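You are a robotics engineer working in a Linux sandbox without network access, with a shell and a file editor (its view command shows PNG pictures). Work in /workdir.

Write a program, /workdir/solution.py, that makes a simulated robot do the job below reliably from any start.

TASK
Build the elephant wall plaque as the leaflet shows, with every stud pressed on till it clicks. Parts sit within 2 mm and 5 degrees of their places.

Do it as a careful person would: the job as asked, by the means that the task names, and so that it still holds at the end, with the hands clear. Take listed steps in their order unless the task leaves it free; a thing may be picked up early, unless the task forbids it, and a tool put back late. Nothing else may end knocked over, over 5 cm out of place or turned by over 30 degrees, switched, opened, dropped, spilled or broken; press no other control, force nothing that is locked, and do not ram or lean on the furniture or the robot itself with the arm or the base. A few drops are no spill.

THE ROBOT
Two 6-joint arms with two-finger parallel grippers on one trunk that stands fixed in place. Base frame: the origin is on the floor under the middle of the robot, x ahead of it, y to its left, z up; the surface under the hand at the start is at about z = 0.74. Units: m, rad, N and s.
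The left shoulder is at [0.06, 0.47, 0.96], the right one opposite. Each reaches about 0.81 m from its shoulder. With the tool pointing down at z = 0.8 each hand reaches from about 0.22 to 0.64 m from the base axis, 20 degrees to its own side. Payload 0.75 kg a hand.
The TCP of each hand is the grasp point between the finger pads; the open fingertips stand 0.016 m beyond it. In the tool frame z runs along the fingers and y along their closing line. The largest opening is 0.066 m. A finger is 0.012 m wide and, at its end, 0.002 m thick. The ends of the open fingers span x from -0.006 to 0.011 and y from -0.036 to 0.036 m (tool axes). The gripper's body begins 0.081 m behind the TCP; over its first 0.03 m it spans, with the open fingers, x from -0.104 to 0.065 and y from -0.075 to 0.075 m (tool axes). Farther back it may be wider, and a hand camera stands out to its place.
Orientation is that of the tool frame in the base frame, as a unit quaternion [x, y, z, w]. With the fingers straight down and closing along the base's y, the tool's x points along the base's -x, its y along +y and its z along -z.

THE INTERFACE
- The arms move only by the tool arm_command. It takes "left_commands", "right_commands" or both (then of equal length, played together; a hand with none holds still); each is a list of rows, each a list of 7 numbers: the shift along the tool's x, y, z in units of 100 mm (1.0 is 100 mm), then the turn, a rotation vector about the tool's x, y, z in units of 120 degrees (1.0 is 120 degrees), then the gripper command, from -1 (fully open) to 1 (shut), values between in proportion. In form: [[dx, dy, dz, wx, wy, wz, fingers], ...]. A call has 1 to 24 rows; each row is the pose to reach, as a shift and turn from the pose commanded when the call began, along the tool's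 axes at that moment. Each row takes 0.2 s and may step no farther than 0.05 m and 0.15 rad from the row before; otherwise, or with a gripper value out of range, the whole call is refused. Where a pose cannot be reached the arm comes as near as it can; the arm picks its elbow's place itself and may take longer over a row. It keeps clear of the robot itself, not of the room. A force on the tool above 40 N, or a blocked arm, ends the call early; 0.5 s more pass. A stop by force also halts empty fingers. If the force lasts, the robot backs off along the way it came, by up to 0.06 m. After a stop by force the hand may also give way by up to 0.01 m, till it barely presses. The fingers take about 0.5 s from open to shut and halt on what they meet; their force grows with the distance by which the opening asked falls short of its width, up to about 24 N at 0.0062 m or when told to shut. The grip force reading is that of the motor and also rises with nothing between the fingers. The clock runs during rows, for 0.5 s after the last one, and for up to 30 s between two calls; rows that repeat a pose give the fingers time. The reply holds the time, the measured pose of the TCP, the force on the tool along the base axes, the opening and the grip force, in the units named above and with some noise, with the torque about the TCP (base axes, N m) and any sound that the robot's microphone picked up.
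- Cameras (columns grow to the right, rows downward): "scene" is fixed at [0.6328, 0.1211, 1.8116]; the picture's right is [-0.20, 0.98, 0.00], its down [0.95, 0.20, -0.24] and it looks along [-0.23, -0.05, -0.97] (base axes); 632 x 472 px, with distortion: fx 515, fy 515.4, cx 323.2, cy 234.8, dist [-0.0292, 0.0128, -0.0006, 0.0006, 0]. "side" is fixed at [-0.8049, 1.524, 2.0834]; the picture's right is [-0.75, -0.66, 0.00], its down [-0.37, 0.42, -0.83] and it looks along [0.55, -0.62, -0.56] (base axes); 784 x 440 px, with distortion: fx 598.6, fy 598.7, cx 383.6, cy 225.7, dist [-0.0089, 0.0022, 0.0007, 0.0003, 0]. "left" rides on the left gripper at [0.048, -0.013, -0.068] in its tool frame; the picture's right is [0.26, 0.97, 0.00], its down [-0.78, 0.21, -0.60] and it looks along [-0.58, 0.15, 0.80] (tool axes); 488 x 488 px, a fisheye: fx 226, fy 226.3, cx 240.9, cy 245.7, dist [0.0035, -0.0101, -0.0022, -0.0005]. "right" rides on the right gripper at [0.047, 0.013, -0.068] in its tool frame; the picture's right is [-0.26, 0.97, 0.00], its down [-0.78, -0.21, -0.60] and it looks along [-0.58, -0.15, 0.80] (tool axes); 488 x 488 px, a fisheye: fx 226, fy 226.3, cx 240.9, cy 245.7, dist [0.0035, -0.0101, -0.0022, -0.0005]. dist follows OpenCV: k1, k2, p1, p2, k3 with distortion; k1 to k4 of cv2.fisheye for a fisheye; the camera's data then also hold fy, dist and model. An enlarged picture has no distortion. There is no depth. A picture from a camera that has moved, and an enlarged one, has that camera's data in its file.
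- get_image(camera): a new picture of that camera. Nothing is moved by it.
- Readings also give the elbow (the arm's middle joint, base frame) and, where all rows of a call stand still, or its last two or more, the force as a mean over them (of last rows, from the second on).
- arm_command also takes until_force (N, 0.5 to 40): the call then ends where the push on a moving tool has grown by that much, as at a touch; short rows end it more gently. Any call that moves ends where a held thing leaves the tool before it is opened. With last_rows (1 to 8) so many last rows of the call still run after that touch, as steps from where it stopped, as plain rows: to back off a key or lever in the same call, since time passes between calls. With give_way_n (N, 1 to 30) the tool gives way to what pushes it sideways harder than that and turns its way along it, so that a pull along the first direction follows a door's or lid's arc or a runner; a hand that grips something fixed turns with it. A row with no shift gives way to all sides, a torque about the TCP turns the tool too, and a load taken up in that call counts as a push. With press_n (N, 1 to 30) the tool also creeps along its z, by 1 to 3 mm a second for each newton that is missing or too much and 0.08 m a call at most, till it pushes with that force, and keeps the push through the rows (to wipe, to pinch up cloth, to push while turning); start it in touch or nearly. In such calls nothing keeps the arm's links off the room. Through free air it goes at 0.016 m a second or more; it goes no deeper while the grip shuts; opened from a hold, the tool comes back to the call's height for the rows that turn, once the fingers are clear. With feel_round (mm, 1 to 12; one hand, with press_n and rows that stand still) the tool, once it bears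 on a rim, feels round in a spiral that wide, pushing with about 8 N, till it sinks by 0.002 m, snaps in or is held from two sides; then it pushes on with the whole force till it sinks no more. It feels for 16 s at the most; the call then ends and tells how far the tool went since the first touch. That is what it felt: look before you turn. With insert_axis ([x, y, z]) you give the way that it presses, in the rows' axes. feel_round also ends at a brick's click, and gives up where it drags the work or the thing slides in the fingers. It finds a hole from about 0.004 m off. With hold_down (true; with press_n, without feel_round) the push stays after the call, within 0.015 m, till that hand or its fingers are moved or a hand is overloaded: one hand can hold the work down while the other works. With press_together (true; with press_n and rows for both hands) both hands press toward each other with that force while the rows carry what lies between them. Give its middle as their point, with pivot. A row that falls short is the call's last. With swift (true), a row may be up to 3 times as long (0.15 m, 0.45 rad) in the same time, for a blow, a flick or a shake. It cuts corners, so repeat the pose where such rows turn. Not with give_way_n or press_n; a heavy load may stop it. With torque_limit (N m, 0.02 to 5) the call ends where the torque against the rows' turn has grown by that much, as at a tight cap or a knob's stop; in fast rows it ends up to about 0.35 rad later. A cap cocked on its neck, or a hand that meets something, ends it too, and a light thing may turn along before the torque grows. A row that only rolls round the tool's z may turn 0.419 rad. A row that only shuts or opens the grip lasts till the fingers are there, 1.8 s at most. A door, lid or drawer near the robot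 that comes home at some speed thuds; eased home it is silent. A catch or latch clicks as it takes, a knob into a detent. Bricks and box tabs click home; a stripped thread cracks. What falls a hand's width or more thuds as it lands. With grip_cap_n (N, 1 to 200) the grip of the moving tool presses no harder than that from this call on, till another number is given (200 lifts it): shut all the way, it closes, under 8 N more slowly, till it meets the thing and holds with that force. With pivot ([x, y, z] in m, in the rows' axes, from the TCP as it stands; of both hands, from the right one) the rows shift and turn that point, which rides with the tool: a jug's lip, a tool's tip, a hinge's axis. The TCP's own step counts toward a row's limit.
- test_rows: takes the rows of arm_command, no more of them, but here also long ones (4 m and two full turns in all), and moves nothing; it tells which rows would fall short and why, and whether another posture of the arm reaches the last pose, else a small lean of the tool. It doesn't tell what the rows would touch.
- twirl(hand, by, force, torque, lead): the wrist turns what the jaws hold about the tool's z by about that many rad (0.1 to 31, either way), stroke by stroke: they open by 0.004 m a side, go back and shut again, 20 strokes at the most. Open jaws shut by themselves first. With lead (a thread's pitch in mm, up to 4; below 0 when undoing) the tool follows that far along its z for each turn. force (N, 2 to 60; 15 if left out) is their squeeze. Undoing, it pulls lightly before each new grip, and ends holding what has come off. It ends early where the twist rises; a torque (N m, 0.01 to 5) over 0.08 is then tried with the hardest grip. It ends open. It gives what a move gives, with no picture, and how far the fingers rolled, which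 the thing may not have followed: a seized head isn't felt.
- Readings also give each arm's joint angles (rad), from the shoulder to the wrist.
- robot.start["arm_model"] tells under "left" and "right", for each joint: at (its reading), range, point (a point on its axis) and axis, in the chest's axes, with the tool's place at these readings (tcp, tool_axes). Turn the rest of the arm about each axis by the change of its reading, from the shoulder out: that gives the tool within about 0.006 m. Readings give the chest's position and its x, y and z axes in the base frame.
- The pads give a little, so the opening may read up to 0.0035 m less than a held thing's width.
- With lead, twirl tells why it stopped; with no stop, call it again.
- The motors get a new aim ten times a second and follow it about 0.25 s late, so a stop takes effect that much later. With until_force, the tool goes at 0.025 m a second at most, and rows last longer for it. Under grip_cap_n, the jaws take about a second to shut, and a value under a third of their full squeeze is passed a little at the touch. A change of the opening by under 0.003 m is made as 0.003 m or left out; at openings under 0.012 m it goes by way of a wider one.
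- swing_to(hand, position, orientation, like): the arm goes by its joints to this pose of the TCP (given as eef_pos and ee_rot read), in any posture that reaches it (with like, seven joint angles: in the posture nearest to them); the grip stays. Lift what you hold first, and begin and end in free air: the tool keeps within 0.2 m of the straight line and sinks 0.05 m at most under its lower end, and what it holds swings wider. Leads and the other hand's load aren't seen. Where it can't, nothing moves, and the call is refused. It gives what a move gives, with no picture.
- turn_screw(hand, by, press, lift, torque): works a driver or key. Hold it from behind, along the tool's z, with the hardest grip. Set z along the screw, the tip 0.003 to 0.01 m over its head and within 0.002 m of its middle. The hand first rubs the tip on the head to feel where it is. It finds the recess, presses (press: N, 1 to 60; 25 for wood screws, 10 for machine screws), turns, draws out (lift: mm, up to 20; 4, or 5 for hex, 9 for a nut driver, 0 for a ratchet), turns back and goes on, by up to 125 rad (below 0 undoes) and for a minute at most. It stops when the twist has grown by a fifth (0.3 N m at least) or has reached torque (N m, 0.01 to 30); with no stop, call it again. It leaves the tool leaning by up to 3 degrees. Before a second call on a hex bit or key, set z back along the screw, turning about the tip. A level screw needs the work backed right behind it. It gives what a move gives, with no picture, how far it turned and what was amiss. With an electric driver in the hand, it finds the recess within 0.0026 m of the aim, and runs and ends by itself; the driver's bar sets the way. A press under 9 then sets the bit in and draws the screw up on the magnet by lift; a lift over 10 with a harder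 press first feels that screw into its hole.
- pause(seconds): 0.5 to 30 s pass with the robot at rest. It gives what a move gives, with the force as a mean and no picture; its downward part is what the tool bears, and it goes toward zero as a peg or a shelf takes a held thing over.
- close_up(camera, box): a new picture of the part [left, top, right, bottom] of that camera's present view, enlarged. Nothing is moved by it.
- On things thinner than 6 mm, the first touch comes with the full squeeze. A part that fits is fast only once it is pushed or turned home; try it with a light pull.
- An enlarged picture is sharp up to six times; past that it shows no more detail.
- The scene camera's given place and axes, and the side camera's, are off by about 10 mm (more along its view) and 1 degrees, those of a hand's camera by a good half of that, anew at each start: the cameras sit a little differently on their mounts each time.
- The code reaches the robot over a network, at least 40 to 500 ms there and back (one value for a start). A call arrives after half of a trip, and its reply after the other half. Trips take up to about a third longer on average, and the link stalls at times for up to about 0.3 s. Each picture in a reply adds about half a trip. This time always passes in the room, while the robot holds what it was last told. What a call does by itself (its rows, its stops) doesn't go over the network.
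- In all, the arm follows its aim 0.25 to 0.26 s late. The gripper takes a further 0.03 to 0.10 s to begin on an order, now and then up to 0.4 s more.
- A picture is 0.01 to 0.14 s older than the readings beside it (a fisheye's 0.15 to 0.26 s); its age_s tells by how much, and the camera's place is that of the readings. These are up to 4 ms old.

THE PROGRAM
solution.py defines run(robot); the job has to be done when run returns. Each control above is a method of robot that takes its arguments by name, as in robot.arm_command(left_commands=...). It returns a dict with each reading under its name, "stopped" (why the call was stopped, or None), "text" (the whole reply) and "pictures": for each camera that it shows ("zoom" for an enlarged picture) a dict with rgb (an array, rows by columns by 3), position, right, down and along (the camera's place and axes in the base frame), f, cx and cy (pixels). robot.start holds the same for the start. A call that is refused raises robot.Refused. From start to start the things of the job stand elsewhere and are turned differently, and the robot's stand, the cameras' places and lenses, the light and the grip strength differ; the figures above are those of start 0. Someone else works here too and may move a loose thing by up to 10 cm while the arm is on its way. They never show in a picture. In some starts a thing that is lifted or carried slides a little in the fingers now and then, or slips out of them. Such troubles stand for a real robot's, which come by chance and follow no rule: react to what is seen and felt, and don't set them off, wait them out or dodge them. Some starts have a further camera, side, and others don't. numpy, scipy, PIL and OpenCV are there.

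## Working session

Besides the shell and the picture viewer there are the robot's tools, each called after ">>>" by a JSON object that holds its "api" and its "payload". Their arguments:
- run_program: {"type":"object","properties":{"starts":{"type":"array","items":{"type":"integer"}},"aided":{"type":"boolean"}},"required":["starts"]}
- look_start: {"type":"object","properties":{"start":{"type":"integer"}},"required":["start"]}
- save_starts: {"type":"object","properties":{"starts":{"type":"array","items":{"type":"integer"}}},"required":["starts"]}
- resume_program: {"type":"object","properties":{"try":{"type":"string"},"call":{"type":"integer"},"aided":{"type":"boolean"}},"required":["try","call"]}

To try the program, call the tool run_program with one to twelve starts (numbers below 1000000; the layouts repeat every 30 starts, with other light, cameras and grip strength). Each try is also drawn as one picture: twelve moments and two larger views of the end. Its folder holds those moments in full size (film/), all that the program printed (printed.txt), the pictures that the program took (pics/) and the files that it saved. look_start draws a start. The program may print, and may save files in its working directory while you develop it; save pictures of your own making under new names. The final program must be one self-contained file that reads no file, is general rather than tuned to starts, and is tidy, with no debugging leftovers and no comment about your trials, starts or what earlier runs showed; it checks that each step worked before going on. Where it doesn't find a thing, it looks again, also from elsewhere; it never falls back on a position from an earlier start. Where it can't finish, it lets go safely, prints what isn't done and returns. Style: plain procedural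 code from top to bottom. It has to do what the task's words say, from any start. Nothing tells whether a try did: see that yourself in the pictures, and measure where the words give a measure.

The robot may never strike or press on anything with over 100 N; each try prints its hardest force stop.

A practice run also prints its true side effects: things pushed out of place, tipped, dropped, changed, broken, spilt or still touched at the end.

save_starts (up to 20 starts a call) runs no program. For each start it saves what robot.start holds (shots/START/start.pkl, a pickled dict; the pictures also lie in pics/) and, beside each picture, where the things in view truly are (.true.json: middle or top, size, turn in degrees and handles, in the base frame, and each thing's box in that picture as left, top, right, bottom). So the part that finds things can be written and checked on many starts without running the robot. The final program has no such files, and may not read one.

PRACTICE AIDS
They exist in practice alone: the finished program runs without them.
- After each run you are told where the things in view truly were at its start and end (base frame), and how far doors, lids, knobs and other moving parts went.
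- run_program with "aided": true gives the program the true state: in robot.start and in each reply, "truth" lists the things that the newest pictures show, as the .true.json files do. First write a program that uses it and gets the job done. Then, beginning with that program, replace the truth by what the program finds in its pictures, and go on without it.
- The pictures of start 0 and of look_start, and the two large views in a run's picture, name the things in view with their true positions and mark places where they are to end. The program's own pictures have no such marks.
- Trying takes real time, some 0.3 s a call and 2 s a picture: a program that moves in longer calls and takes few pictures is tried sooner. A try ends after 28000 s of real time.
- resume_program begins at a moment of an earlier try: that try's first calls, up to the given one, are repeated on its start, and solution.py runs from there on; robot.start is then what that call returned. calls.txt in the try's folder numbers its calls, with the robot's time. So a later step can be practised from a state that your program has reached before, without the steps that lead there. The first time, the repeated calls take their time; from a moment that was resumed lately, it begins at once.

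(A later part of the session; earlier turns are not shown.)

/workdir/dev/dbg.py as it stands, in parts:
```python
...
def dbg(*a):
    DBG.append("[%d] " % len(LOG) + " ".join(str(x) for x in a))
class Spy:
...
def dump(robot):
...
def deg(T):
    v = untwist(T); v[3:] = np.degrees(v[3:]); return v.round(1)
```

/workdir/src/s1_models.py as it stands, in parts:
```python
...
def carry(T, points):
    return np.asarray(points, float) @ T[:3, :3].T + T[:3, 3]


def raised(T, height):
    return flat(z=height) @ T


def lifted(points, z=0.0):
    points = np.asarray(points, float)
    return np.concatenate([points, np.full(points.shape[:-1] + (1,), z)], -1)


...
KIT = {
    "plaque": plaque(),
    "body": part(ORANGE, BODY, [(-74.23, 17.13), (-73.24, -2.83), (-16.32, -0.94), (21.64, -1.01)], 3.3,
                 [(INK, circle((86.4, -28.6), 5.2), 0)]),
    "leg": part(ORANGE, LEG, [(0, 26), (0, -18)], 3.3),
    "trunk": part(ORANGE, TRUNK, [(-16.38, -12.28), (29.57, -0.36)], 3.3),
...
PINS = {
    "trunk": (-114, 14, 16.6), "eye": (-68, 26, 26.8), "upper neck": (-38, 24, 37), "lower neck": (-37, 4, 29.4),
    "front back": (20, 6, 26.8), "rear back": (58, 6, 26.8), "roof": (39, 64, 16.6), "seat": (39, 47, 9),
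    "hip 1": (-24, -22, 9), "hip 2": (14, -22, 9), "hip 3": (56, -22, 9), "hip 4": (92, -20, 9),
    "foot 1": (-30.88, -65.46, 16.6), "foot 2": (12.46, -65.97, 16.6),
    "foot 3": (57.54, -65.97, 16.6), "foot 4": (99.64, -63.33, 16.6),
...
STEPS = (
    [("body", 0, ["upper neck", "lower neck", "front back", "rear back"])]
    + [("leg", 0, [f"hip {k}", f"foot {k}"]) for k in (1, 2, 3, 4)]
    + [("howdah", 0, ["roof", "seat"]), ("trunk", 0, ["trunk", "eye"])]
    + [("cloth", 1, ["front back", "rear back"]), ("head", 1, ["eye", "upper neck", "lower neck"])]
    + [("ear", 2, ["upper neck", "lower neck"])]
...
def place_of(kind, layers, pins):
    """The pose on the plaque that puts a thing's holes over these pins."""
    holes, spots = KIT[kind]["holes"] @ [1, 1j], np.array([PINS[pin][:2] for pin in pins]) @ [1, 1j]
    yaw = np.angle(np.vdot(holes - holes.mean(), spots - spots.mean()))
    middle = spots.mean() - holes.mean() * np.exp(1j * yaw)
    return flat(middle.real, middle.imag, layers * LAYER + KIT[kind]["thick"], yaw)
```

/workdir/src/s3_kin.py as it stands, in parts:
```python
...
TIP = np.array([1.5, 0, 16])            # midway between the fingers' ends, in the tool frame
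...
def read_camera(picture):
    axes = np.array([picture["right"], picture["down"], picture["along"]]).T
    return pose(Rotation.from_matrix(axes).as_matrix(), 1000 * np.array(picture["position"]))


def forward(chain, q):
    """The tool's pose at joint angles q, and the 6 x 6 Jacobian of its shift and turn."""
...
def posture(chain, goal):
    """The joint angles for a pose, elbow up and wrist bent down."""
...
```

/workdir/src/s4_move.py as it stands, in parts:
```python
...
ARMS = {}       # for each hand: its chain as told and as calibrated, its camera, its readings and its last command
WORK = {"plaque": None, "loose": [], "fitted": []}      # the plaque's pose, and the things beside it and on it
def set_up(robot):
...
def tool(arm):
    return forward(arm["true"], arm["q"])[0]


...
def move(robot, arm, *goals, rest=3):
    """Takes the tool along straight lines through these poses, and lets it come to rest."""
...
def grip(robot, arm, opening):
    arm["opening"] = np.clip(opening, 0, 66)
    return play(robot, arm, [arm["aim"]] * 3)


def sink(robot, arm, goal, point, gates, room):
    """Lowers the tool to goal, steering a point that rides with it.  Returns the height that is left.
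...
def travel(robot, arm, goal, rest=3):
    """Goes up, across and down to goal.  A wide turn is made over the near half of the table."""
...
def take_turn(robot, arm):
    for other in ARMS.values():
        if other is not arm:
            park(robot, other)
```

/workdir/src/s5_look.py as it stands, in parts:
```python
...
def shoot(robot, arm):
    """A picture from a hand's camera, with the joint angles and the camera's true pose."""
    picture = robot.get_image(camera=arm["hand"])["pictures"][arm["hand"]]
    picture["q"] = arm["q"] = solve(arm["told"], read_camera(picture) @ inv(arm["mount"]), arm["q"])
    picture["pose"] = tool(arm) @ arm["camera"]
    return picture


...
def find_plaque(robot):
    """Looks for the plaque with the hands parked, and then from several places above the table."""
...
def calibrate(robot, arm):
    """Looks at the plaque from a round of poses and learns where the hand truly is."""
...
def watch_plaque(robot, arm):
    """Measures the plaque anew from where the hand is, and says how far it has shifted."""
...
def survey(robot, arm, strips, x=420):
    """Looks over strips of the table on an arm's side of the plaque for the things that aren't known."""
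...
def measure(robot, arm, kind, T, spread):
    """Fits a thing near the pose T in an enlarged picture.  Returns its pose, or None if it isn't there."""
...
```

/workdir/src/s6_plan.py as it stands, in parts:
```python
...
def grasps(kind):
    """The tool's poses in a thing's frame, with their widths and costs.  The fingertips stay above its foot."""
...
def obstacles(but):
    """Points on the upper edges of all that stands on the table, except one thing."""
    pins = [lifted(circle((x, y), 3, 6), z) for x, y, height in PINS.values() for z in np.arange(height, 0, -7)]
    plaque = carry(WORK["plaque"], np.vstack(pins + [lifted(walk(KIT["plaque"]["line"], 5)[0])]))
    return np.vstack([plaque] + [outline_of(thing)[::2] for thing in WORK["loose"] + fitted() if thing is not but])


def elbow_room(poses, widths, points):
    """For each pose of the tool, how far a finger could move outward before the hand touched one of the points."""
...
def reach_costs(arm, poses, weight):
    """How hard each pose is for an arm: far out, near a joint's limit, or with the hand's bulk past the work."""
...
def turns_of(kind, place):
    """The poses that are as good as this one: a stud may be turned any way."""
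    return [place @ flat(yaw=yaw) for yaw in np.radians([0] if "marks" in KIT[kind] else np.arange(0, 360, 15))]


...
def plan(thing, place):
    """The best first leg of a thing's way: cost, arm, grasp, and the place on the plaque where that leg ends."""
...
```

```bash
cd /workdir && cat src/s5_look.py
```

```text
# ---------------------------------------------------------------- looking

FAR_MARKS = [(4, 8), (3, 8), (2, 8), (1.4, 8)]
NEAR_MARKS = [(1.4, 8), (1, 8), (0.6, 6), (0.6, 4)]
OUTLINE = [(3, 10), (2, 6), (1.4, 4)]


def shoot(robot, arm):
    """A picture from a hand's camera, with the joint angles and the camera's true pose."""
    picture = robot.get_image(camera=arm["hand"])["pictures"][arm["hand"]]
    picture["q"] = arm["q"] = solve(arm["told"], read_camera(picture) @ inv(arm["mount"]), arm["q"])
    picture["pose"] = tool(arm) @ arm["camera"]
    return picture


def zoom(robot, arm, points):
    """An enlarged picture of these points, and the turn from the hand camera's axes to its own."""
    pixels = project(arm["lens"], carry(inv(tool(arm) @ arm["camera"]), points))
    middle = np.clip((pixels.min(0) + pixels.max(0)) / 2, 60, 428)
    half = np.clip(np.ptp(pixels, axis=0).max() / 2 + 10, 42, min(120, middle.min(), 487 - middle.max()))
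    picture = robot.close_up(camera=arm["hand"], box=np.r_[middle - half, middle + half].astype(int).tolist())
    picture = picture["pictures"]["zoom"]
    turn = (forward(arm["told"], arm["q"])[0] @ arm["mount"])[:3, :3].T @ read_camera(picture)[:3, :3]
    picture["pose"] = tool(arm) @ arm["camera"] @ pose(turn)
    return picture


def overhead(picture, centre, radius, step):
    """A square of level ground round centre: its points, their pixels and which of them the picture shows."""
    span = np.arange(-radius, radius + step, step)
    points = lifted(np.stack(np.meshgrid(span, span), -1)) + centre
    pixels = project(picture, carry(inv(picture["pose"]), points))
    return points, pixels, within(picture, pixels)


def summits(scores, least, count):
    """The rows and columns of the highest local maxima."""
    found = np.argwhere((scores >= cv2.dilate(scores, np.ones((13, 13)))) & (scores > least))
    return [tuple(at) for at in sorted(found, key=lambda at: -scores[tuple(at)])[:count]]


def seek_plaque(picture, height):
    """The plaque's pose as told by its two teal flowers and its border, or None."""
    points, pixels, shown = overhead(picture, (420, 0, height), 500, 2.0)
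    teal = cv2.blur(sample(likeness(picture, TEAL), pixels) * shown, (13, 13))
    flowers = [points[at] for at in summits(teal, 0.08, 6)]
    fits = []
    for one in flowers:
        for other in flowers:
            if abs(norm(one - other) - np.hypot(236, 148)) < 35:
                T = flat(*(one + other) / 2, np.arctan2(*(one - other)[1::-1]) - np.arctan2(74, 118))
                fits.append(refine(KIT["plaque"], picture, T, FAR_MARKS + NEAR_MARKS[1:], (T, (20, 20, 20, 0.05, 0.05, 0.1))))
    best = max(fits, key=lambda fit: fit["count"], default=None)
    dbg("seek plaque", [f["count"] for f in fits])  #D
    return flat(*best["T"][:3, 3], yaw_of(best["T"])) if best and best["count"] > 250 else None


def find_plaque(robot):
    """Looks for the plaque with the hands parked, and then from several places above the table."""
    for arm in ARMS.values():
        park(robot, arm)
    height = 753 if WORK["plaque"] is None else WORK["plaque"][2, 3]
    for hand, place, yaw in (("left", (380, 180, 960), -1.4), ("right", (360, -60, 960), 1.4), ("left", (340, 60, 980), 0),
                             ("left", (400, 320, 960), -1.4), ("right", (380, -240, 960), 1.4)):
        take_turn(robot, ARMS[hand])
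        move(robot, ARMS[hand], raised(tool(ARMS[hand]), max(0, 900 - tool(ARMS[hand])[2, 3])), leaning(place, yaw))
        found = seek_plaque(shoot(robot, ARMS[hand]), height)
        if found is not None:
            return found
    raise RuntimeError("the plaque isn't to be seen")


def fit_arm(arm, views, tips):
    """Fits the joints' offsets, the camera's mount and the stand's place to views of the plaque and fingertips."""
    def corrected(x):
        stand = WORK["plaque"] @ twist(x[12:]) @ inv(WORK["plaque"])
        told = arm["told"]
        return dict(told, at=told["at"] - x[:6], points=carry(stand, told["points"]), tool=stand @ told["tool"],
                    axes=told["axes"] @ stand[:3, :3].T), arm["mount"] @ twist(x[6:12])

    def misses(x):
        chain, camera = corrected(x)
        found = [weight @ untwist(inv(forward(chain, q)[0] @ camera @ T) @ WORK["plaque"]) for q, T, weight in views]
        if tips is not None:
            found.append((carry(camera, tips) - TIP)[1:] / 0.1)
        return np.concatenate(found + [x / spread])

    spread = np.r_[[0.05] * 6, [6] * 3, [0.012] * 3, 20, 20, 12, 0.008, 0.008, 0.08]
    result = least_squares(misses, np.zeros(18), x_scale=spread, loss="soft_l1")
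    arm["true"], arm["camera"] = corrected(result.x)
    arm["x"] = result.x  #D
    return np.abs(result.fun[:6 * len(views)]).reshape(-1, 6).max(1)


def view_plaque(arm, picture):
    """A view for fit_arm: the joint angles, the plaque in the camera's frame and the weight of that."""
    picture["pose"] = forward(arm["true"], picture["q"])[0] @ arm["camera"]
    fit = refine(KIT["plaque"], picture, WORK["plaque"], FAR_MARKS + NEAR_MARKS[1:])
    weight = inv(np.linalg.cholesky(4 * fit["cov"] + np.diag(np.repeat([0.3, 0.001], 3) ** 2)))
    return fit["count"], (picture["q"], inv(picture["pose"]) @ fit["T"], weight)


def view_tips(arm, pictures):
    """Where the point between the open fingertips lies in the camera's frame."""
    sites = np.array([[x, side * (arm["width"] / 2 + 0.14), 0] for side in (1, -1) for x in np.linspace(-2, 5, 12)])
    model = {"colour": BLACK, "rims": sites[None], "outward": -np.sign(sites) * [0, 1, 0]}
    T, found = pose(DOWN @ np.diag([-1, -1, 1]), TIP), []
    for picture in pictures:
        fit = refine(model, dict(picture, pose=arm["camera"]), T, OUTLINE, (T, (0.01, 3, 3, 1e-4, 1e-4, 1e-4)), match_outline)
        if fit["share"] > 0.8:
            found.append(carry(inv(arm["camera"]), fit["T"][:3, 3]))
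    return np.median(found, axis=0) if len(found) > 2 else None


def calibrate(robot, arm):
    """Looks at the plaque from a round of poses and learns where the hand truly is."""
    take_turn(robot, arm)
    for attempt in range(3):
        middle, side = WORK["plaque"][:3, 3], np.sign(arm["told"]["points"][1, 1])
        bearing = np.arctan2(*(middle - arm["told"]["points"][1])[1::-1])
        pictures, views = [], []
        for out, across, height, roll, lean in ((-70, 0, 190, 0, 0), (-20, 70, 120, -70, 0), (0, 30, 110, -155, -20),
                                                (-90, 20, 130, -20, 10), (-20, -30, 100, 10, 20), (-20, -70, 110, 70, 0),
                                                (20, -10, 120, 150, -25), (0, 0, 95, 30, -10)):
            place = middle + carry(flat(yaw=bearing), (out, side * across, height))
            goal = drawn_in(arm["true"], leaning(place, bearing + side * np.radians(roll), np.radians(lean)), 570)
            travel(robot, arm, flat(x=min(0, middle[0] + 10 - goal[0, 3])) @ goal)
            pictures.append(shoot(robot, arm))
            count, view = view_plaque(arm, pictures[-1])
            if count > 250:
                views.append(view)
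                fit_arm(arm, views, None)
        seen = [view_plaque(arm, picture) for picture in pictures]
        views = [view for count, view in seen if count > 250]
        if len(views) > 3:
            views = [view for view, miss in zip(views, fit_arm(arm, views, None)) if miss < 3]
        if len(views) >= 6 - attempt:
            fit_arm(arm, views, view_tips(arm, pictures))
            dbg("calibrate", arm["hand"], len(views), np.degrees(arm["x"][:6]).round(1), arm["x"][6:9].round(1), arm["x"][12:15].round(1))  #D
            return
        WORK["plaque"] = find_plaque(robot)
        take_turn(robot, arm)
    raise RuntimeError(f"the {arm['hand']} hand's camera can't make out the plaque")


def watch_plaque(robot, arm):
    """Measures the plaque anew from where the hand is, and says how far it has shifted."""
    picture, old = shoot(robot, arm), WORK["plaque"]
    prior = (old, (4, 4, 1.5, 0.004, 0.004, 0.03))
    fit = max((refine(KIT["plaque"], picture, old, stages, prior) for stages in (NEAR_MARKS[2:], FAR_MARKS + NEAR_MARKS[1:])),
              key=lambda fit: fit["count"])
    dbg("plaque", fit["count"], "%.2f" % fit["share"], deg(inv(old) @ fit["T"]), "sd", np.sqrt(np.diag(fit["cov"]))[:3])  #D
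    if fit["count"] < 120:
        raise RuntimeError("the plaque isn't where it was")
    WORK["plaque"] = fit["T"]
    return norm(gap(old, fit["T"])[:2])


def stencil(model, yaw, step):
    """Weights that sum a thing's own ground and take off a band round it, and its inlay if it has one."""
    half = int(norm(model["edge"], axis=1).max() / step) + 7
    inside = np.zeros((2 * half + 1, 2 * half + 1), np.uint8)
    corners = carry(flat(yaw=yaw), lifted(model["edge"]))[:, :2] / step + half
    cv2.fillPoly(inside, [np.round(16 * corners).astype(np.int32)], 1, shift=4)
    band = cv2.dilate(inside, np.ones((3, 3)), iterations=5) - cv2.dilate(inside, np.ones((3, 3)), iterations=2)
    if not model.get("inlay"):
        return inside / inside.sum() - band / band.sum()
    disc = cv2.circle(np.zeros_like(inside), (half, half), int(model["inlay"] / step), 1, -1)
    return (inside - disc) / (inside - disc).sum() - 0.6 * band / band.sum() - 0.4 * disc / disc.sum()


def hints(picture, kind, centre, radius):
    """Places within radius of centre that look like this kind of thing: a score and the likeliest poses."""
    model = KIT[kind]
    points, pixels, shown = overhead(picture, (*centre[:2], WORK["plaque"][2, 3] + 1), radius + 50, 1.5)
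    like = sample(likeness(picture, model["colour"]), pixels) * shown
    yaws = np.radians(np.arange(0, 360, 10)) if "marks" in model else [0]
    scores = np.array([cv2.filter2D(like, -1, stencil(model, yaw, 1.5)) for yaw in yaws])
    best = scores.max(0) * (norm(points[..., :2] - centre[:2], axis=-1) < radius)
    return [(best[at], [flat(*points[at], yaws[k]) for k in np.argsort(-scores[:, at[0], at[1]])[:4]])
            for at in summits(best, 0.25 if "marks" in model else 0.12, 8 if "marks" in model else 14)]


def seek(picture, kinds, centre, radius):
    """The things of these kinds that a picture shows lying flat within radius of centre."""
    found = []
    for kind in kinds:
        for score, poses in hints(picture, kind, centre, radius):
            fit = max((refine(KIT[kind], picture, T, OUTLINE, (T, (8, 8, 4, 0.005, 0.005, 0.2)), match_outline) for T in poses),
                      key=lambda fit: fit["count"])
            share = fit["count"] / len(KIT[kind]["outward"])
            if share > 0.65 and abs(fit["T"][2, 3] - poses[0][2, 3]) < 16:
                found.append({"kind": kind, "T": fit["T"], "merit": share * np.sqrt(score)})
    return found


def outline_of(thing):
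    return carry(thing["T"], lifted(KIT[thing["kind"]]["edge"]))


def covers(thing, point, margin=0):
    return cv2.pointPolygonTest(outline_of(thing)[:, :2].astype(np.float32), tuple(map(float, point[:2])), True) > -margin


def fitted():
    return [{"kind": kind, "T": WORK["plaque"] @ place, "merit": 9} for kind, place in WORK["fitted"]]


def distinct(things):
    """Of things that would overlap, keeps the likeliest.  A part counts for more than a stud, a black stud least."""
    kept, rank = fitted(), {"black stud": 0.5, "yellow stud": 1, "mirror stud": 1}
    for thing in sorted(things, key=lambda thing: -thing["merit"] * rank.get(thing["kind"], 1.5)):
        inner = 0.7 * outline_of(thing)[::4] + 0.3 * thing["T"][:3, 3]
        if not any(np.mean([covers(other, point) for point in inner]) > 0.3 for other in kept):
            kept.append(thing)
    return kept[len(WORK["fitted"]):]


def search(robot, arm, kinds, centre, radius):
    """Adds what the hand sees of these kinds to the loose things.  Studs are too small to tell unless enlarged."""
    picture = shoot(robot, arm)
    studs = [kind for kind in kinds if "radius" in KIT[kind]]
    WORK["loose"] = distinct(WORK["loose"] + seek(picture, [kind for kind in kinds if kind not in studs], centre, radius))
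    specks = sorted((hint for kind in studs for hint in hints(picture, kind, centre, radius)), key=lambda hint: -hint[0])
    specks = [poses[0][:3, 3] for score, poses in specks]
    for _ in range(5):
        specks = [p for p in specks if not any(covers(thing, p, 6) for thing in WORK["loose"] + fitted())]
        if not specks or not any(lacking(kind) for kind in studs):
            break
        near = np.array([p for p in specks if norm(p - specks[0]) < 100])
        middle = near[0] + np.clip((near.min(0) + near.max(0)) / 2 - near[0], -40, 40)
        closer = zoom(robot, arm, middle + lifted(circle((0, 0), 70)))
        WORK["loose"] = distinct(WORK["loose"] + seek(closer, studs, middle, 80))
        specks = [p for p in specks if norm(p - middle) > 60]


def lacking(kind):
    """Whether fewer things of this kind are known than the job needs."""
    known = [thing["kind"] for thing in WORK["loose"] + fitted()]
    return known.count(kind) < [step[0] for step in STEPS].count(kind)


def survey(robot, arm, strips, x=420):
    """Looks over strips of the table on an arm's side of the plaque for the things that aren't known."""
    side = np.sign(arm["told"]["points"][1, 1])
    for strip in strips:
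        kinds = [kind for kind in KIT if lacking(kind)]
        if kinds:
            take_turn(robot, arm)
            place = (x, WORK["plaque"][1, 3] + side * strip, WORK["plaque"][2, 3] + 190)
            travel(robot, arm, drawn_in(arm["true"], leaning(place, -side * 1.5)))
            search(robot, arm, kinds, tool(arm)[:3, 3], 380)
            dbg("survey", arm["hand"], strip, [(t["kind"][:3], round(t["merit"], 2)) for t in WORK["loose"]])  #D


def measure(robot, arm, kind, T, spread):
    """Fits a thing near the pose T in an enlarged picture.  Returns its pose, or None if it isn't there."""
    model = KIT[kind]
    picture = zoom(robot, arm, carry(T, model["rims"].reshape(-1, 3) * [1.15, 1.15, 1]))
    if "radius" in model:
        spread = np.r_[spread[:5], 1e-4]
    fit = refine(model, picture, T, [(12, 8), (6, 8), (3, 6), (2, 4)], (T, spread), match_outline)
    if "marks" in model:
        fit = max((refine(model, picture, start, [(4, 6), (2, 6), (1, 6), (1, 4)], (T, spread)) for start in (T, fit["T"])),
                  key=lambda fit: fit["count"])
    dbg("measure", kind, fit["count"], "%.2f" % fit["share"], deg(inv(T) @ fit["T"]))  #D
    picture["fit"] = (kind, fit)  #D
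    return fit["T"] if fit["share"] > 0.35 and fit["count"] > 0.25 * len(model.get("sites", model["outward"])) else None
```

```bash
cd /workdir && cat src/s6_plan.py; cat dev/dbg.py dev/mk.sh dev/x1.py dev/util.py dev/d2.py dev/d1.py
```

```text
# ---------------------------------------------------------------- choosing a hand and a grip

LEANS = np.radians([-25, -17, -9, 0, 9, 17, 24, 30])


def pinches(model):
    """Pairs of opposite sides that the fingers can close on: the middle, the closing line's angle and the width."""
    if "radius" in model:
        return [(np.zeros(2), angle, 2 * model["radius"]) for angle in np.radians(np.arange(0, 360, 15))]
    edge, outward, found = model["edge"], model["outward"][:, :2], {}
    spans = edge[None] - edge[:, None]
    widths = norm(spans, axis=-1) + 1e-9
    square = np.minimum((spans * outward[None]).sum(-1), -(spans * outward[:, None]).sum(-1)) / widths
    for i, j in sorted(np.argwhere((square > 0.975) & (widths > 12) & (widths < 60)), key=lambda ij: -square[tuple(ij)]):
        middle, angle = (edge[i] + edge[j]) / 2, np.arctan2(*spans[i, j][::-1])
        along, across = np.abs(carry(inv(flat(*middle, 0, angle)), lifted(edge))[:, :2]).T
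        if along[(across < 8) & (along < widths[i, j] / 2 + 10)].max() < widths[i, j] / 2 + 1:
            found.setdefault((round(angle / 0.3), *np.round(middle / 10)), (middle, angle, widths[i, j]))
    return list(found.values())


def grasps(kind):
    """The tool's poses in a thing's frame, with their widths and costs.  The fingertips stay above its foot."""
    model = KIT[kind]
    if "grasps" not in model:
        found = []
        for middle, angle, width in pinches(model):
            for lean in LEANS:
                T = leaning((0, 0, 0), angle - np.pi / 2, lean)
                tip = np.r_[middle + 2.5 * T[:2, 2], 2.3 + 6.5 * abs(np.sin(lean)) - model["thick"]]
                cost = (lean / (0.27 if lean > 0 else 0.5)) ** 2 + (norm(middle - model["edge"].mean(0)) / 20) ** 2
                found.append((pose(T[:3, :3], tip - T[:3, :3] @ TIP), width, cost + max(0, width - 54) / 4))
        model["grasps"] = [np.array(column) for column in zip(*found)]
    return model["grasps"]


def obstacles(but):
    """Points on the upper edges of all that stands on the table, except one thing."""
    pins = [lifted(circle((x, y), 3, 6), z) for x, y, height in PINS.values() for z in np.arange(height, 0, -7)]
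    plaque = carry(WORK["plaque"], np.vstack(pins + [lifted(walk(KIT["plaque"]["line"], 5)[0])]))
    return np.vstack([plaque] + [outline_of(thing)[::2] for thing in WORK["loose"] + fitted() if thing is not but])


def elbow_room(poses, widths, points):
    """For each pose of the tool, how far a finger could move outward before the hand touched one of the points."""
    points = points[norm(points - poses[:, :3, 3].mean(0), axis=1) < 190]
    x, y, z = np.einsum("nji,nmj->inm", poses[:, :3, :3], points[None] - poses[:, None, :3, 3])
    up, half = TIP[2] - z, widths[:, None] / 2
    beside = (up > -0.8) & (x > -8.5 - 0.15 * up) & (x < 11 + 0.32 * up) & (np.abs(y) > half - 1)
    room = np.where(beside, np.abs(y) - half - 1.5 - 0.4 * up, 30)
    struck = ((z < -74) & (x > -110) & (x < 70) & (np.abs(y) < 80)) | ((z < -52) & (x > 15) & (x < 80) & (np.abs(y) < 50))
    return np.where(struck, -1, room).min(1, initial=30)


def reach_costs(arm, poses, weight):
    """How hard each pose is for an arm: far out, near a joint's limit, or with the hand's bulk past the work."""
    out = poses[:, :3, :3] @ WRIST + poses[:, :3, 3] - arm["true"]["points"][1]
    length = np.maximum(norm(out, axis=1), norm(out + [0, 0, 55], axis=1))
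    bearing = np.arctan2(out[:, 1], out[:, 0])
    slope = np.arctan2(out[:, 2], norm(out[:, :2], axis=1)) - np.arccos(np.minimum(length, 600) / 606)
    forearm = np.c_[np.cos(bearing) * np.cos(slope), np.sin(bearing) * np.cos(slope), np.sin(slope)]
    x, y, z = np.einsum("nji,nj->in", poses[:, :3, :3], forearm)
    bulk = np.einsum("nij,mj->nmi", poses[:, :3, :3], lifted(box(-104, -45, 65, 45), -81)) + poses[:, None, :3, 3]
    far = np.maximum(carry(WORK["plaque"], lifted(KIT["plaque"]["line"]))[:, 0].max() - 25, poses[:, 0, 3] + 10)
    past = (bulk[..., 0] - 0.3 * (bulk[..., 2] - WORK["plaque"][2, 3])).max(1) - far
    cost = weight * (np.maximum(length - 500, 0) / 50) ** 2 + (np.maximum(past, 0) / 15) ** 2
    return np.where((length < STRETCH) & (np.abs(np.arctan2(y, -x)) < 2.8) & (z < 0.92), cost, np.inf)


def grasp_costs(arm, kind, T, points, weight):
    """The cost of each grasp of a thing that lies at T."""
    poses, widths, _ = grasps(kind)
    costs = reach_costs(arm, T @ poses, weight)
    near = np.isfinite(costs)
    if near.any():
        room = elbow_room(T @ poses[near], widths[near], points)
        costs[near] += np.where(room > 2.5, (np.maximum(10 - room, 0) / 3) ** 2, np.inf)
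    return costs


def resting_places(kind, points):
    """Poses on the bare parts of the plaque where a thing can be laid down for the other hand."""
    model, taken = KIT[kind], np.ones((400, 400), np.uint8)
    for x, y, z in carry(inv(WORK["plaque"]), points):
        if z > 2:
            cv2.circle(taken, (int(x) + 200, int(y) + 200), 1, 0, -1)
    for other, place in WORK["fitted"]:
        cv2.fillPoly(taken, [carry(place, lifted(KIT[other]["edge"]))[:, :2].astype(np.int32) + 200], 0)
    free = cv2.distanceTransform(taken, cv2.DIST_L2, 3)
    ground = lifted(np.vstack([model["edge"], model["edge"][::3] * 0.5]))
    places = []
    for x in np.linspace(-132, 132, 19):
        for y in np.linspace(-88, 88, 13):
            for yaw in np.radians(np.arange(0, 360, 30) if "marks" in model else [0]):
                place = flat(x, y, model["thick"], yaw)
                spots = carry(place, ground)[:, :2]
                if (np.abs(spots) < [152, 108]).all() and free[tuple(spots.T[::-1].astype(int) + 200)].min() > 7:
                    places.append(place)
    return places


def turns_of(kind, place):
    """The poses that are as good as this one: a stud may be turned any way."""
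    return [place @ flat(yaw=yaw) for yaw in np.radians([0] if "marks" in KIT[kind] else np.arange(0, 360, 15))]


def cheapest_end(arm, kind, place, points, weight):
    """For each grasp, the least cost of holding a thing at a place on the plaque."""
    costs = grasp_costs(arm, kind, WORK["plaque"] @ place, points, weight)
    if "radius" in KIT[kind]:
        costs = np.tile(costs.reshape(-1, len(LEANS)).min(0), len(costs) // len(LEANS))
    return costs


def plan(thing, place):
    """The best first leg of a thing's way: cost, arm, grasp, and the place on the plaque where that leg ends."""
    kind, points = thing["kind"], obstacles(thing)
    own = grasps(kind)[2]
    take = {hand: own + grasp_costs(arm, kind, thing["T"], points, 0.3) + thing.get("failed", {}).get(hand, 0)
            for hand, arm in ARMS.items()}
    give = {hand: cheapest_end(arm, kind, place, points, 1) for hand, arm in ARMS.items()}
    options = [(take[hand] + give[hand], hand, place) for hand in ARMS]
    if min(costs.min() for costs, _, _ in options) > 5:
        rests = resting_places(kind, points)
        rests.sort(key=lambda rest: max(norm((WORK["plaque"] @ rest)[:3, 3] - arm["true"]["points"][1]) for arm in ARMS.values()))
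        for rest in rests[:60] + rests[60::len(rests) // 40 + 1]:
            there = {hand: cheapest_end(arm, kind, rest, points, 0.3) for hand, arm in ARMS.items()}
            second = min((own + there[hand] + give[hand]).min() for hand in ARMS)
            options += [(take[hand] + there[hand] + second + 3, hand, rest) for hand in ARMS]
    costs, hand, end = min(options, key=lambda option: option[0].min())
    return costs.min(), ARMS[hand], costs.argmin(), end


# ---- debugging aids (stripped from the final build)
import pickle, time
np.set_printoptions(precision=2, suppress=True, linewidth=200)
TRACE, LOG, DBG = [], [], []
def dbg(*a):
    DBG.append("[%d] " % len(LOG) + " ".join(str(x) for x in a))
class Spy:
    def __init__(s, robot): s.robot = robot; s.start = robot.start; s.Refused = robot.Refused
    def __getattr__(s, name):
        def f(**k):
            r = getattr(s.robot, name)(**k)
            LOG.append({"name": name, "args": k, "reply": {a: b for a, b in r.items() if a not in ("pictures",)}, "pics": r.get("pictures"),
                        "cal": {h: (a["true"], a["camera"]) for h, a in ARMS.items()}, "plaque": WORK["plaque"]})
            return r
        return f
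def dump(robot):
    for e in LOG:
        for p in (e["pics"] or {}).values():
            for k in [k for k in p if not isinstance(k, str)]: del p[k]
            p["png"] = cv2.imencode(".png", p.pop("rgb"))[1]
    for a in ARMS.values():
        a["lens"] = {k: v for k, v in a["lens"].items() if isinstance(k, str)}
    pickle.dump({"log": LOG, "start": robot.start, "arms": ARMS, "work": WORK}, open("log.pkl", "wb"))
    open("dbg.txt", "w").write("\n".join(DBG) + "\n")
def deg(T):
    v = untwist(T); v[3:] = np.degrees(v[3:]); return v.round(1)
#!/bin/sh
# mk.sh exp.py : experiment on top of src (without s9)
cd /workdir; cat src/s[0-8]*.py dev/dbg.py dev/$1 > solution.py; python -m py_compile solution.py
def run(robot):
    robot = Spy(robot)
    try:
        set_up(robot)
        WORK["plaque"] = find_plaque(robot)
        for arm in ARMS.values():
            calibrate(robot, arm)
            side = np.sign(arm["told"]["points"][1, 1])
            for off in (200, 340, 480):
                travel(robot, arm, drawn_in(arm["true"], leaning((420, WORK["plaque"][1, 3] + side * off, 930), -side * 1.5)))
                shoot(robot, arm)["survey"] = True
    finally:
        dump(robot)
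import json,pickle,sys,os,time,glob
import numpy as np
for f in sorted(glob.glob('/workdir/src/s[0-8]*.py'))+['/workdir/dev/dbg.py']: exec(compile(open(f).read(),f,'exec'))
np.set_printoptions(precision=2, suppress=True, linewidth=200)
def deg6(T):
    v=untwist(T); v[3:]=np.degrees(v[3:]); return v
def overlay(p,items,scale=1):
    im=cv2.resize(p['rgb'][:,:,::-1],None,fx=scale,fy=scale,interpolation=cv2.INTER_CUBIC)
    for model,fit in items:
        T=inv(p['pose'])@fit['T']
        if 'sites' in model and not fit.get('outline'): S=model['sites']
        else:
            eye,rims,n=inv(T)[:3,3],model['rims'],model['outward']; S=rims[(((rims-eye)*eye[2]/(eye[2]-rims[...,2:]))*n).sum(-1).argmax(0),np.arange(len(n))]
        uv=(project(p,carry(T,S))+.5)*scale-.5; g=np.zeros(len(uv),bool); g[[i for i in fit.get('good',[]) if i<len(g)]]=True
        for q,ok in zip(uv,g): cv2.circle(im,tuple(np.round(q*16).astype(int)),12,(0,255,0) if ok else (255,0,0),-1,cv2.LINE_AA,4)
    return im
def grid(ims,n=3,size=None):
    if size: ims=[cv2.resize(i,(size,size),interpolation=cv2.INTER_AREA) for i in ims]
    ims=list(ims)+[np.zeros_like(ims[0])]*(-len(ims)%n); cv2.imwrite('/tmp/a.png',np.vstack([np.hstack(ims[i:i+n]) for i in range(0,len(ims),n)]))
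def last(k=1): return sorted(glob.glob('/workdir/runs/*'))[-k]
def truth(s):
    th={}
    for f in glob.glob(f'/workdir/shots/{s}/pics/*.true.json'):
        for t in json.load(open(f))['things']: th[(t['name'],tuple(t['centre']))]=t
    return list(th.values())
def loadlog(d):
    D=pickle.load(open(f'/workdir/runs/{os.path.basename(d)}/log.pkl','rb')); ARMS.update(D['arms']); WORK.update(D['work'])
    if 'sites' not in KIT['plaque']: [prepare(m) for m in KIT.values() if 'marks' in m]
    return D['log']
def pic(e):
    p=dict(list(e['pics'].values())[0]); p['rgb']=cv2.imdecode(p['png'],1); return p
from util import *
for k in KIT:
    if k!='plaque': t=time.time(); P=pinches(KIT[k]); print(k,len(P),[(m.round().tolist(),round(np.degrees(a)),round(w)) for m,a,w in P if 0<=a<3.1 and 'marks' in KIT[k]])
for s in range(20):
    st=pickle.load(open(f'../shots/{s}/start.pkl','rb')); ARMS.clear()
    for h in ('left','right'): c=read_chain(st,h); ARMS[h]={'hand':h,'true':c,'told':c}
    tr=truth(s); pl=[t for t in tr if 'plaque' in t['name']][0]; WORK['plaque']=flat(*(np.array(pl['centre'][:2])*1000),753,np.radians(pl['yaw'])); WORK['fitted']=[]
    WORK['loose']=[{'kind':[k for k in KIT if t['name'].endswith(k)][0],'T':flat(*(np.array(t['centre'])*1000+[0,0,5]),np.radians(t['yaw']))} for t in tr if t is not pl]
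    out=[]; t0=time.time()
    for kind,layers,pins in STEPS:
        place=place_of(kind,layers,pins); c=[t for t in WORK['loose'] if t['kind']==kind]
        fake=not c and 'stud' in kind
        if fake: m=[t for t in tr if 'stud' in t['name']][-1]; c=[{'kind':kind,'T':flat(*(np.array(m['centre'])*1000+[-30,-25,5]))}]
        if not c: out.append('?'); WORK['fitted'].append((kind,place)); continue
        th=c[0]; txt=''
        for leg in range(4):
            cost,arm,g,end=plan(th,place)
            if not np.isfinite(cost): txt+='XXX'; break
            txt+='%s%d'%(arm['hand'][0].upper(),round(np.degrees(LEANS[g%len(LEANS)])))
            if end is place: txt+=':%.0f'%cost; break
            th['T']=WORK['plaque']@end
        WORK['loose']=[t for t in WORK['loose'] if t is not th]; WORK['fitted'].append((kind,place)); out.append(txt)
    print(s,'%.0fs'%(time.time()-t0),' '.join(out),flush=True)
from util import *
for d in sys.argv[1:]:
    L=loadlog(d); s=int(d.split('start')[1]); ims=[]; tr=truth(s)
    pl=[t for t in tr if 'plaque' in t['name']][0]; Wt=flat(*(np.array(pl['centre'][:2])*1000),753,np.radians(pl['yaw'])); B=Wt@inv(WORK['plaque'])
    print(d,'plaque err',deg6(inv(Wt)@WORK['plaque']))
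    for e in L:
        if e['pics'] and list(e['pics'].values())[0].get('survey'):
            p=pic(e); t=time.time(); F=seek(p,[k for k in KIT if k!='plaque'],p['pose'][:3,3],300)
            out=[]
            for f in F:
                T=B@f['T']; c=[norm(np.array(t['centre'][:2])*1000-T[:2,3]) for t in tr if t['name'].endswith(f['kind'])]
                out.append('%s %.2f/%.2f z%d%s'%(f['kind'][:3],f['share'],f['score'],T[2,3]-700,' e%d'%min(c) if c else ''))
            print(' %.1fs'%(time.time()-t),'; '.join(out)); ims.append(overlay(p,[(KIT[f['kind']],dict(f,outline=1)) for f in F]))
grid(ims)
```

View /workdir/start0/pics/000_scene.png

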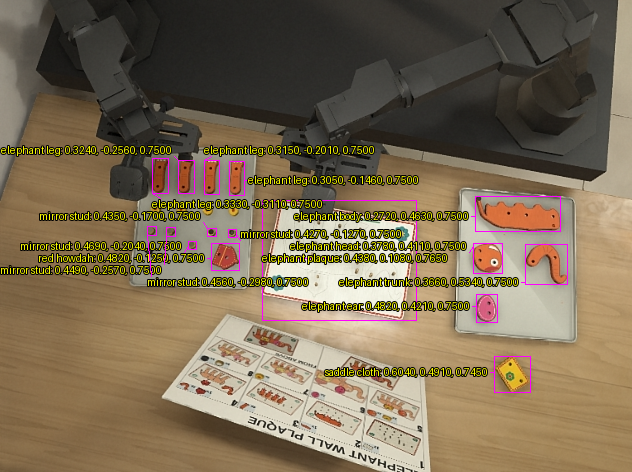

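```bash
cd /workdir; ls runs; ls runs/$(ls runs | tail -1); cat runs/$(ls runs | tail -1)/dbg.txt; ls pics | head; cat start0/pics/000_scene.true.json 2>/dev/null | head -50; ls start0/pics
```

```text
002_start13
003_start0
004_start0
005_start0
006_start0
007_start0
007_start13
007_start17
008_start0
009_start0
009_start13
010_start0
011_start0
011_start13
012_start0
013_start0
014_start0
015_start0
015_start13
015_start17
016_start0
016_start1
016_start2
016_start3
016_start4
016_start5
calls.txt
dbg.txt
film
film.png
log.pkl
pics
printed.txt
solution.py
[4] seek plaque [643, 782]
[22] calibrate left [828, 726, 764, 696, 736, 722, 761, 822] [0.4 0.3 0.6 0.5 0.4 0.7 0.3 0.5] [-0.9 -0.1  0.   2.8  1.2 -1. ] [  0.6   0.8 -12.4] [  4.8  10.7 -10.8]
[47] calibrate right [684, 786, 848, 579, 811, 703, 812, 513] [1.2 0.4 0.3 0.3 0.8 0.7 0.5 0.5] [-0.6  0.2 -0.1 -0.6  1.4 -1.9] [ 0.4 -0.6  3.2] [-1.2  6.  -9.9]
000_left.json
000_left.png
000_right.json
000_right.png
000_scene.json
000_scene.png
000_side.json
000_side.png
```

```bash
cd /workdir && python - <<'E'
import re
s=open('src/s5_look.py').read()
old=s[s.index('    turn = (forward(arm["told"], arm["q"])[0] @ arm["mount"])'):s.index('def overhead')]
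s=s.replace(old,'''    told = forward(arm["told"], arm["q"])[0] @ arm["mount"]
    picture["pose"] = tool(arm) @ arm["camera"] @ inv(told) @ read_camera(picture)
    return picture


''').replace('"""An enlarged picture of these points, and the turn from the hand camera\'s axes to its own."""','"""An enlarged picture of these points from a hand\'s camera."""')
open('src/s5_look.py','w').write(s)
E
cat > src/s7_work.py <<'E'


# ---------------------------------------------------------------- handling

LYING = (6, 6, 2, 0.01, 0.01, 0.15)         # how far a thing may be from where it was seen before
HELD = (4, 4, 2, 0.08, 0.08, 0.12)          # and how far it may have shifted in the fingers


def room_for(arm, T, width, thing):
    """How far the fingers may open beyond a thing's width with the tool at T."""
    return 2 * np.clip(elbow_room(T[None], np.array([width]), obstacles(thing))[0] - 1.5, 2, 9)


def pick_up(robot, arm, thing, index):
    """Takes a loose thing by one of its grasps and lifts it."""
    kind = thing["kind"]
    grasp, width = grasps(kind)[0][index], grasps(kind)[1][index]
    take_turn(robot, arm)
    arm["opening"] = min(66, width + room_for(arm, thing["T"] @ grasp, width, thing))
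    travel(robot, arm, raised(thing["T"] @ grasp, 38))
    for height in (15, 0):
        shoot(robot, arm)
        seen = measure(robot, arm, kind, thing["T"], LYING)
        if seen is None:
            raise RuntimeError(f"the {kind} isn't where it was")
        thing["T"] = seen
        if height:
            move(robot, arm, raised(seen @ grasp, height))
    left = sink(robot, arm, thing["T"] @ grasp, TIP, [9], 1.5)
    grip(robot, arm, 0)
    dbg("picked", kind, "left %.1f" % left, "width %.1f/%.1f" % (arm["width"], width))  #D
    arm["load"] = inv(tool(arm)) @ thing["T"]
    move(robot, arm, raised(tool(arm), 30))
    shoot(robot, arm)
    watch_load(robot, arm, thing)


def watch_load(robot, arm, thing):
    """Measures how a thing sits in the fingers."""
    seen = measure(robot, arm, thing["kind"], tool(arm) @ arm["load"], HELD)
    if seen is None or arm["width"] < 6:
        raise RuntimeError(f"the {thing['kind']} isn't in the fingers")
    arm["load"] = inv(tool(arm)) @ seen


def best_turn(arm, thing, place):
    """Of the poses that are as good as this place, the easiest one for the hand as it holds the thing."""
    places = np.array(turns_of(thing["kind"], place))
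    poses = WORK["plaque"] @ places @ inv(arm["load"])
    room = elbow_room(poses, np.full(len(poses), arm["width"]), obstacles(thing))
    roll = np.array([abs(posture(arm["true"], T)[5]) for T in poses])
    return places[np.argmin(reach_costs(arm, poses, 1) + (np.maximum(10 - room, 0) / 3) ** 2 + 0.1 * roll ** 2)]


def bring(robot, arm, thing, place, pins):
    """Lowers the held thing to a place on the plaque, over these pins.  Returns the height that is left."""
    foot = place[2, 3] - KIT[thing["kind"]]["thick"]
    gates = [PINS[pin][2] - foot for pin in pins]
    first = lifted(KIT[thing["kind"]]["holes"], -KIT[thing["kind"]]["thick"])[np.argmax(gates) if pins else 0]
    top = max(gates, default=0)
    travel(robot, arm, raised(WORK["plaque"] @ place @ inv(arm["load"]), max(top + 14, 45 - foot)))
    for height in (top + 5, 0):
        watch_plaque(robot, arm)
        watch_load(robot, arm, thing)
        goal = WORK["plaque"] @ place @ inv(arm["load"])
        if height:
            move(robot, arm, raised(goal, height))
    dbg("before sink", deg(inv(WORK["plaque"] @ place) @ tool(arm) @ arm["load"]))  #D
    left = sink(robot, arm, goal, carry(arm["load"], first), gates, 0.6)
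    dbg("after sink", deg(inv(WORK["plaque"] @ place) @ tool(arm) @ arm["load"]))  #D
    return left


def let_go(robot, arm, thing):
    grip(robot, arm, arm["width"] + 2 + min(8, room_for(arm, tool(arm), arm["width"] + 2, thing)))
    thing["T"], arm["load"] = tool(arm) @ arm["load"], None
    move(robot, arm, raised(tool(arm), 32))
E
cat > dev/x2.py <<'E'
def run(robot):
    robot = Spy(robot)
    try:
        set_up(robot)
        WORK["plaque"] = find_plaque(robot)
        for arm in ARMS.values():
            calibrate(robot, arm)
            survey(robot, arm, (200, 340, 480))
        for kind, layers, pins in STEPS[:11]:
            place = place_of(kind, layers, pins)
            thing = max((t for t in WORK["loose"] if t["kind"] == kind), key=lambda t: t["merit"])
            for leg in range(3):
                cost, arm, index, end = plan(thing, place)
                dbg("PLAN", kind, arm["hand"], "%.1f" % cost, np.degrees(LEANS[index % len(LEANS)]), end is place)
                pick_up(robot, arm, thing, index)
                to = best_turn(arm, thing, end)
                left = bring(robot, arm, thing, to, pins if end is place else [])
                if "stud" in kind:
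                    return
                let_go(robot, arm, thing)
                watch_plaque(robot, arm)
                seen = measure(robot, arm, kind, WORK["plaque"] @ to, (2, 2, 4, 0.05, 0.05, 0.05))
                if end is place:
                    break
                thing["T"] = seen
            WORK["loose"] = [t for t in WORK["loose"] if t is not thing]
            WORK["fitted"].append((kind, place))
    except Exception as e:
        import traceback; print(traceback.format_exc()[-600:])
    finally:
        dump(robot)
E
dev/mk.sh x2.py
```

```text
(no output)
```

>>> {"api": "run_program", "payload": {"starts": [0,1], "aided": true}}

```text
start 0: the program ran to its end; ended at 170 s after 75 calls; force stops 0; side effects: none; picture: runs/017_start0/film.png
truly, at the start (base frame, m): elephant plaque middle [0.438, 0.108, 0.765], turned -89.0 degrees; elephant body middle [0.272, 0.463, 0.75], turned -84.0 degrees; elephant trunk middle [0.366, 0.534, 0.75], turned -84.0 degrees; red howdah middle [0.482, -0.125, 0.75], turned -9.0 degrees; elephant head middle [0.378, 0.411, 0.75], turned -84.0 degrees; saddle cloth middle [0.604, 0.491, 0.745], turned -138.0 degrees; elephant ear middle [0.482, 0.421, 0.75], turned -84.0 degrees; elephant leg middle [0.305, -0.146, 0.75], turned -81.0 degrees; elephant leg middle [0.315, -0.201, 0.75], turned -81.0 degrees; elephant leg middle [0.324, -0.256, 0.75], turned -81.0 degrees; elephant leg middle [0.333, -0.311, 0.75], turned -81.0 degrees; mirror stud middle [0.427, -0.127, 0.75], turned -81.0 degrees; mirror stud middle [0.435, -0.17, 0.75], turned -81.0 degrees; mirror stud middle [0.469, -0.204, 0.75], turned -9.0 degrees; mirror stud middle [0.449, -0.257, 0.75], turned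 -81.0 degrees; mirror stud middle [0.456, -0.298, 0.75], turned -81.0 degrees
truly, at the end (base frame, m): elephant plaque middle [0.438, 0.108, 0.765], turned -89.0 degrees; elephant body middle [0.272, 0.463, 0.75], turned -84.0 degrees; elephant trunk middle [0.366, 0.534, 0.75], turned -84.0 degrees; red howdah middle [0.482, -0.125, 0.75], turned -9.0 degrees; elephant head middle [0.378, 0.411, 0.75], turned -84.0 degrees; saddle cloth middle [0.604, 0.491, 0.745], turned -138.0 degrees; elephant ear middle [0.482, 0.421, 0.75], turned -84.0 degrees; elephant leg middle [0.305, -0.146, 0.75], turned -81.0 degrees; elephant leg middle [0.315, -0.201, 0.75], turned -81.0 degrees; elephant leg middle [0.324, -0.256, 0.75], turned -81.0 degrees; elephant leg middle [0.333, -0.311, 0.75], turned -81.0 degrees; mirror stud middle [0.427, -0.127, 0.75], turned -81.0 degrees; mirror stud middle [0.435, -0.17, 0.75], turned -81.0 degrees; mirror stud middle [0.469, -0.204, 0.75], turned -9.0 degrees; mirror stud middle [0.449, -0.257, 0.75], turned -81.0 degrees; mirror stud middle [0.456, -0.298, 0.75], turned -81.0 degrees
Traceback (most recent call last):
  File "solution.py", line 1200, in run
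    pick_up(robot, arm, thing, index)
    ~~~~~~~^^^^^^^^^^^^^^^^^^^^^^^^^^
  File "solution.py", line 1105, in pick_up
    raise RuntimeError(f"the {kind} isn't where it was")
RuntimeError: the body isn't where it was

start 1: the program ran to its end; ended at 215 s after 130 calls; force stops 0; side effects: ep fore2 is still touched; ep fore2 does not stay where it was left; picture: runs/017_start1/film.png
truly, at the start (base frame, m): elephant plaque middle [0.391, 0.117, 0.765], turned 102.0 degrees; elephant body middle [0.336, 0.442, 0.75], turned -89.0 degrees; elephant trunk middle [0.435, 0.506, 0.75], turned -89.0 degrees; red howdah middle [0.553, -0.132, 0.75], turned -89.0 degrees; elephant head middle [0.438, 0.382, 0.75], turned -89.0 degrees; saddle cloth middle [0.531, 0.483, 0.75], turned -112.0 degrees; elephant ear middle [0.691, 0.377, 0.745], turned -16.0 degrees; elephant leg middle [0.358, -0.119, 0.75], turned -89.0 degrees; elephant leg middle [0.345, -0.166, 0.75], turned -89.0 degrees; elephant leg middle [0.36, -0.231, 0.75], turned -89.0 degrees; elephant leg middle [0.361, -0.287, 0.75], turned -89.0 degrees; mirror stud middle [0.481, -0.118, 0.75], turned -89.0 degrees; mirror stud middle [0.482, -0.161, 0.75], turned -89.0 degrees; mirror stud middle [0.515, -0.209, 0.75], turned -80.0 degrees; mirror stud middle [0.484, -0.249, 0.75], turned -89.0 degrees; mirror stud middle [0.485, -0.291, 0.75], turned -89.0 degrees
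truly, at the end (base frame, m): elephant plaque middle [0.391, 0.117, 0.765], turned 102.0 degrees; elephant body middle [0.377, 0.152, 0.758], turned 102.0 degrees; elephant trunk middle [0.435, 0.506, 0.75], turned -89.0 degrees; red howdah middle [0.553, -0.132, 0.75], turned -89.0 degrees; elephant head middle [0.438, 0.382, 0.75], turned -89.0 degrees; saddle cloth middle [0.531, 0.483, 0.75], turned -112.0 degrees; elephant ear middle [0.691, 0.377, 0.745], turned -16.0 degrees; elephant leg middle [0.358, -0.119, 0.75], turned -89.0 degrees; elephant leg middle [0.325, 0.0, 0.763], turned 13.0 degrees; elephant leg middle [0.36, -0.231, 0.75], turned -89.0 degrees; elephant leg middle [0.361, -0.287, 0.75], turned -89.0 degrees; mirror stud middle [0.481, -0.118, 0.75], turned -89.0 degrees; mirror stud middle [0.482, -0.161, 0.75], turned -89.0 degrees; mirror stud middle [0.515, -0.209, 0.75], turned -80.0 degrees; mirror stud middle [0.484, -0.249, 0.75], turned -89.0 degrees; mirror stud middle [0.485, -0.291, 0.75], turned -89.0 degrees
Traceback (most recent call last):
  File "solution.py", line 1202, in run
    left = bring(robot, arm, thing, to, pins if end is place else [])
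  File "solution.py", line 1143, in bring
    watch_plaque(robot, arm)
    ~~~~~~~~~~~~^^^^^^^^^^^^
  File "solution.py", line 833, in watch_plaque
    raise RuntimeError("the plaque isn't where it was")
RuntimeError: the plaque isn't where it was
```

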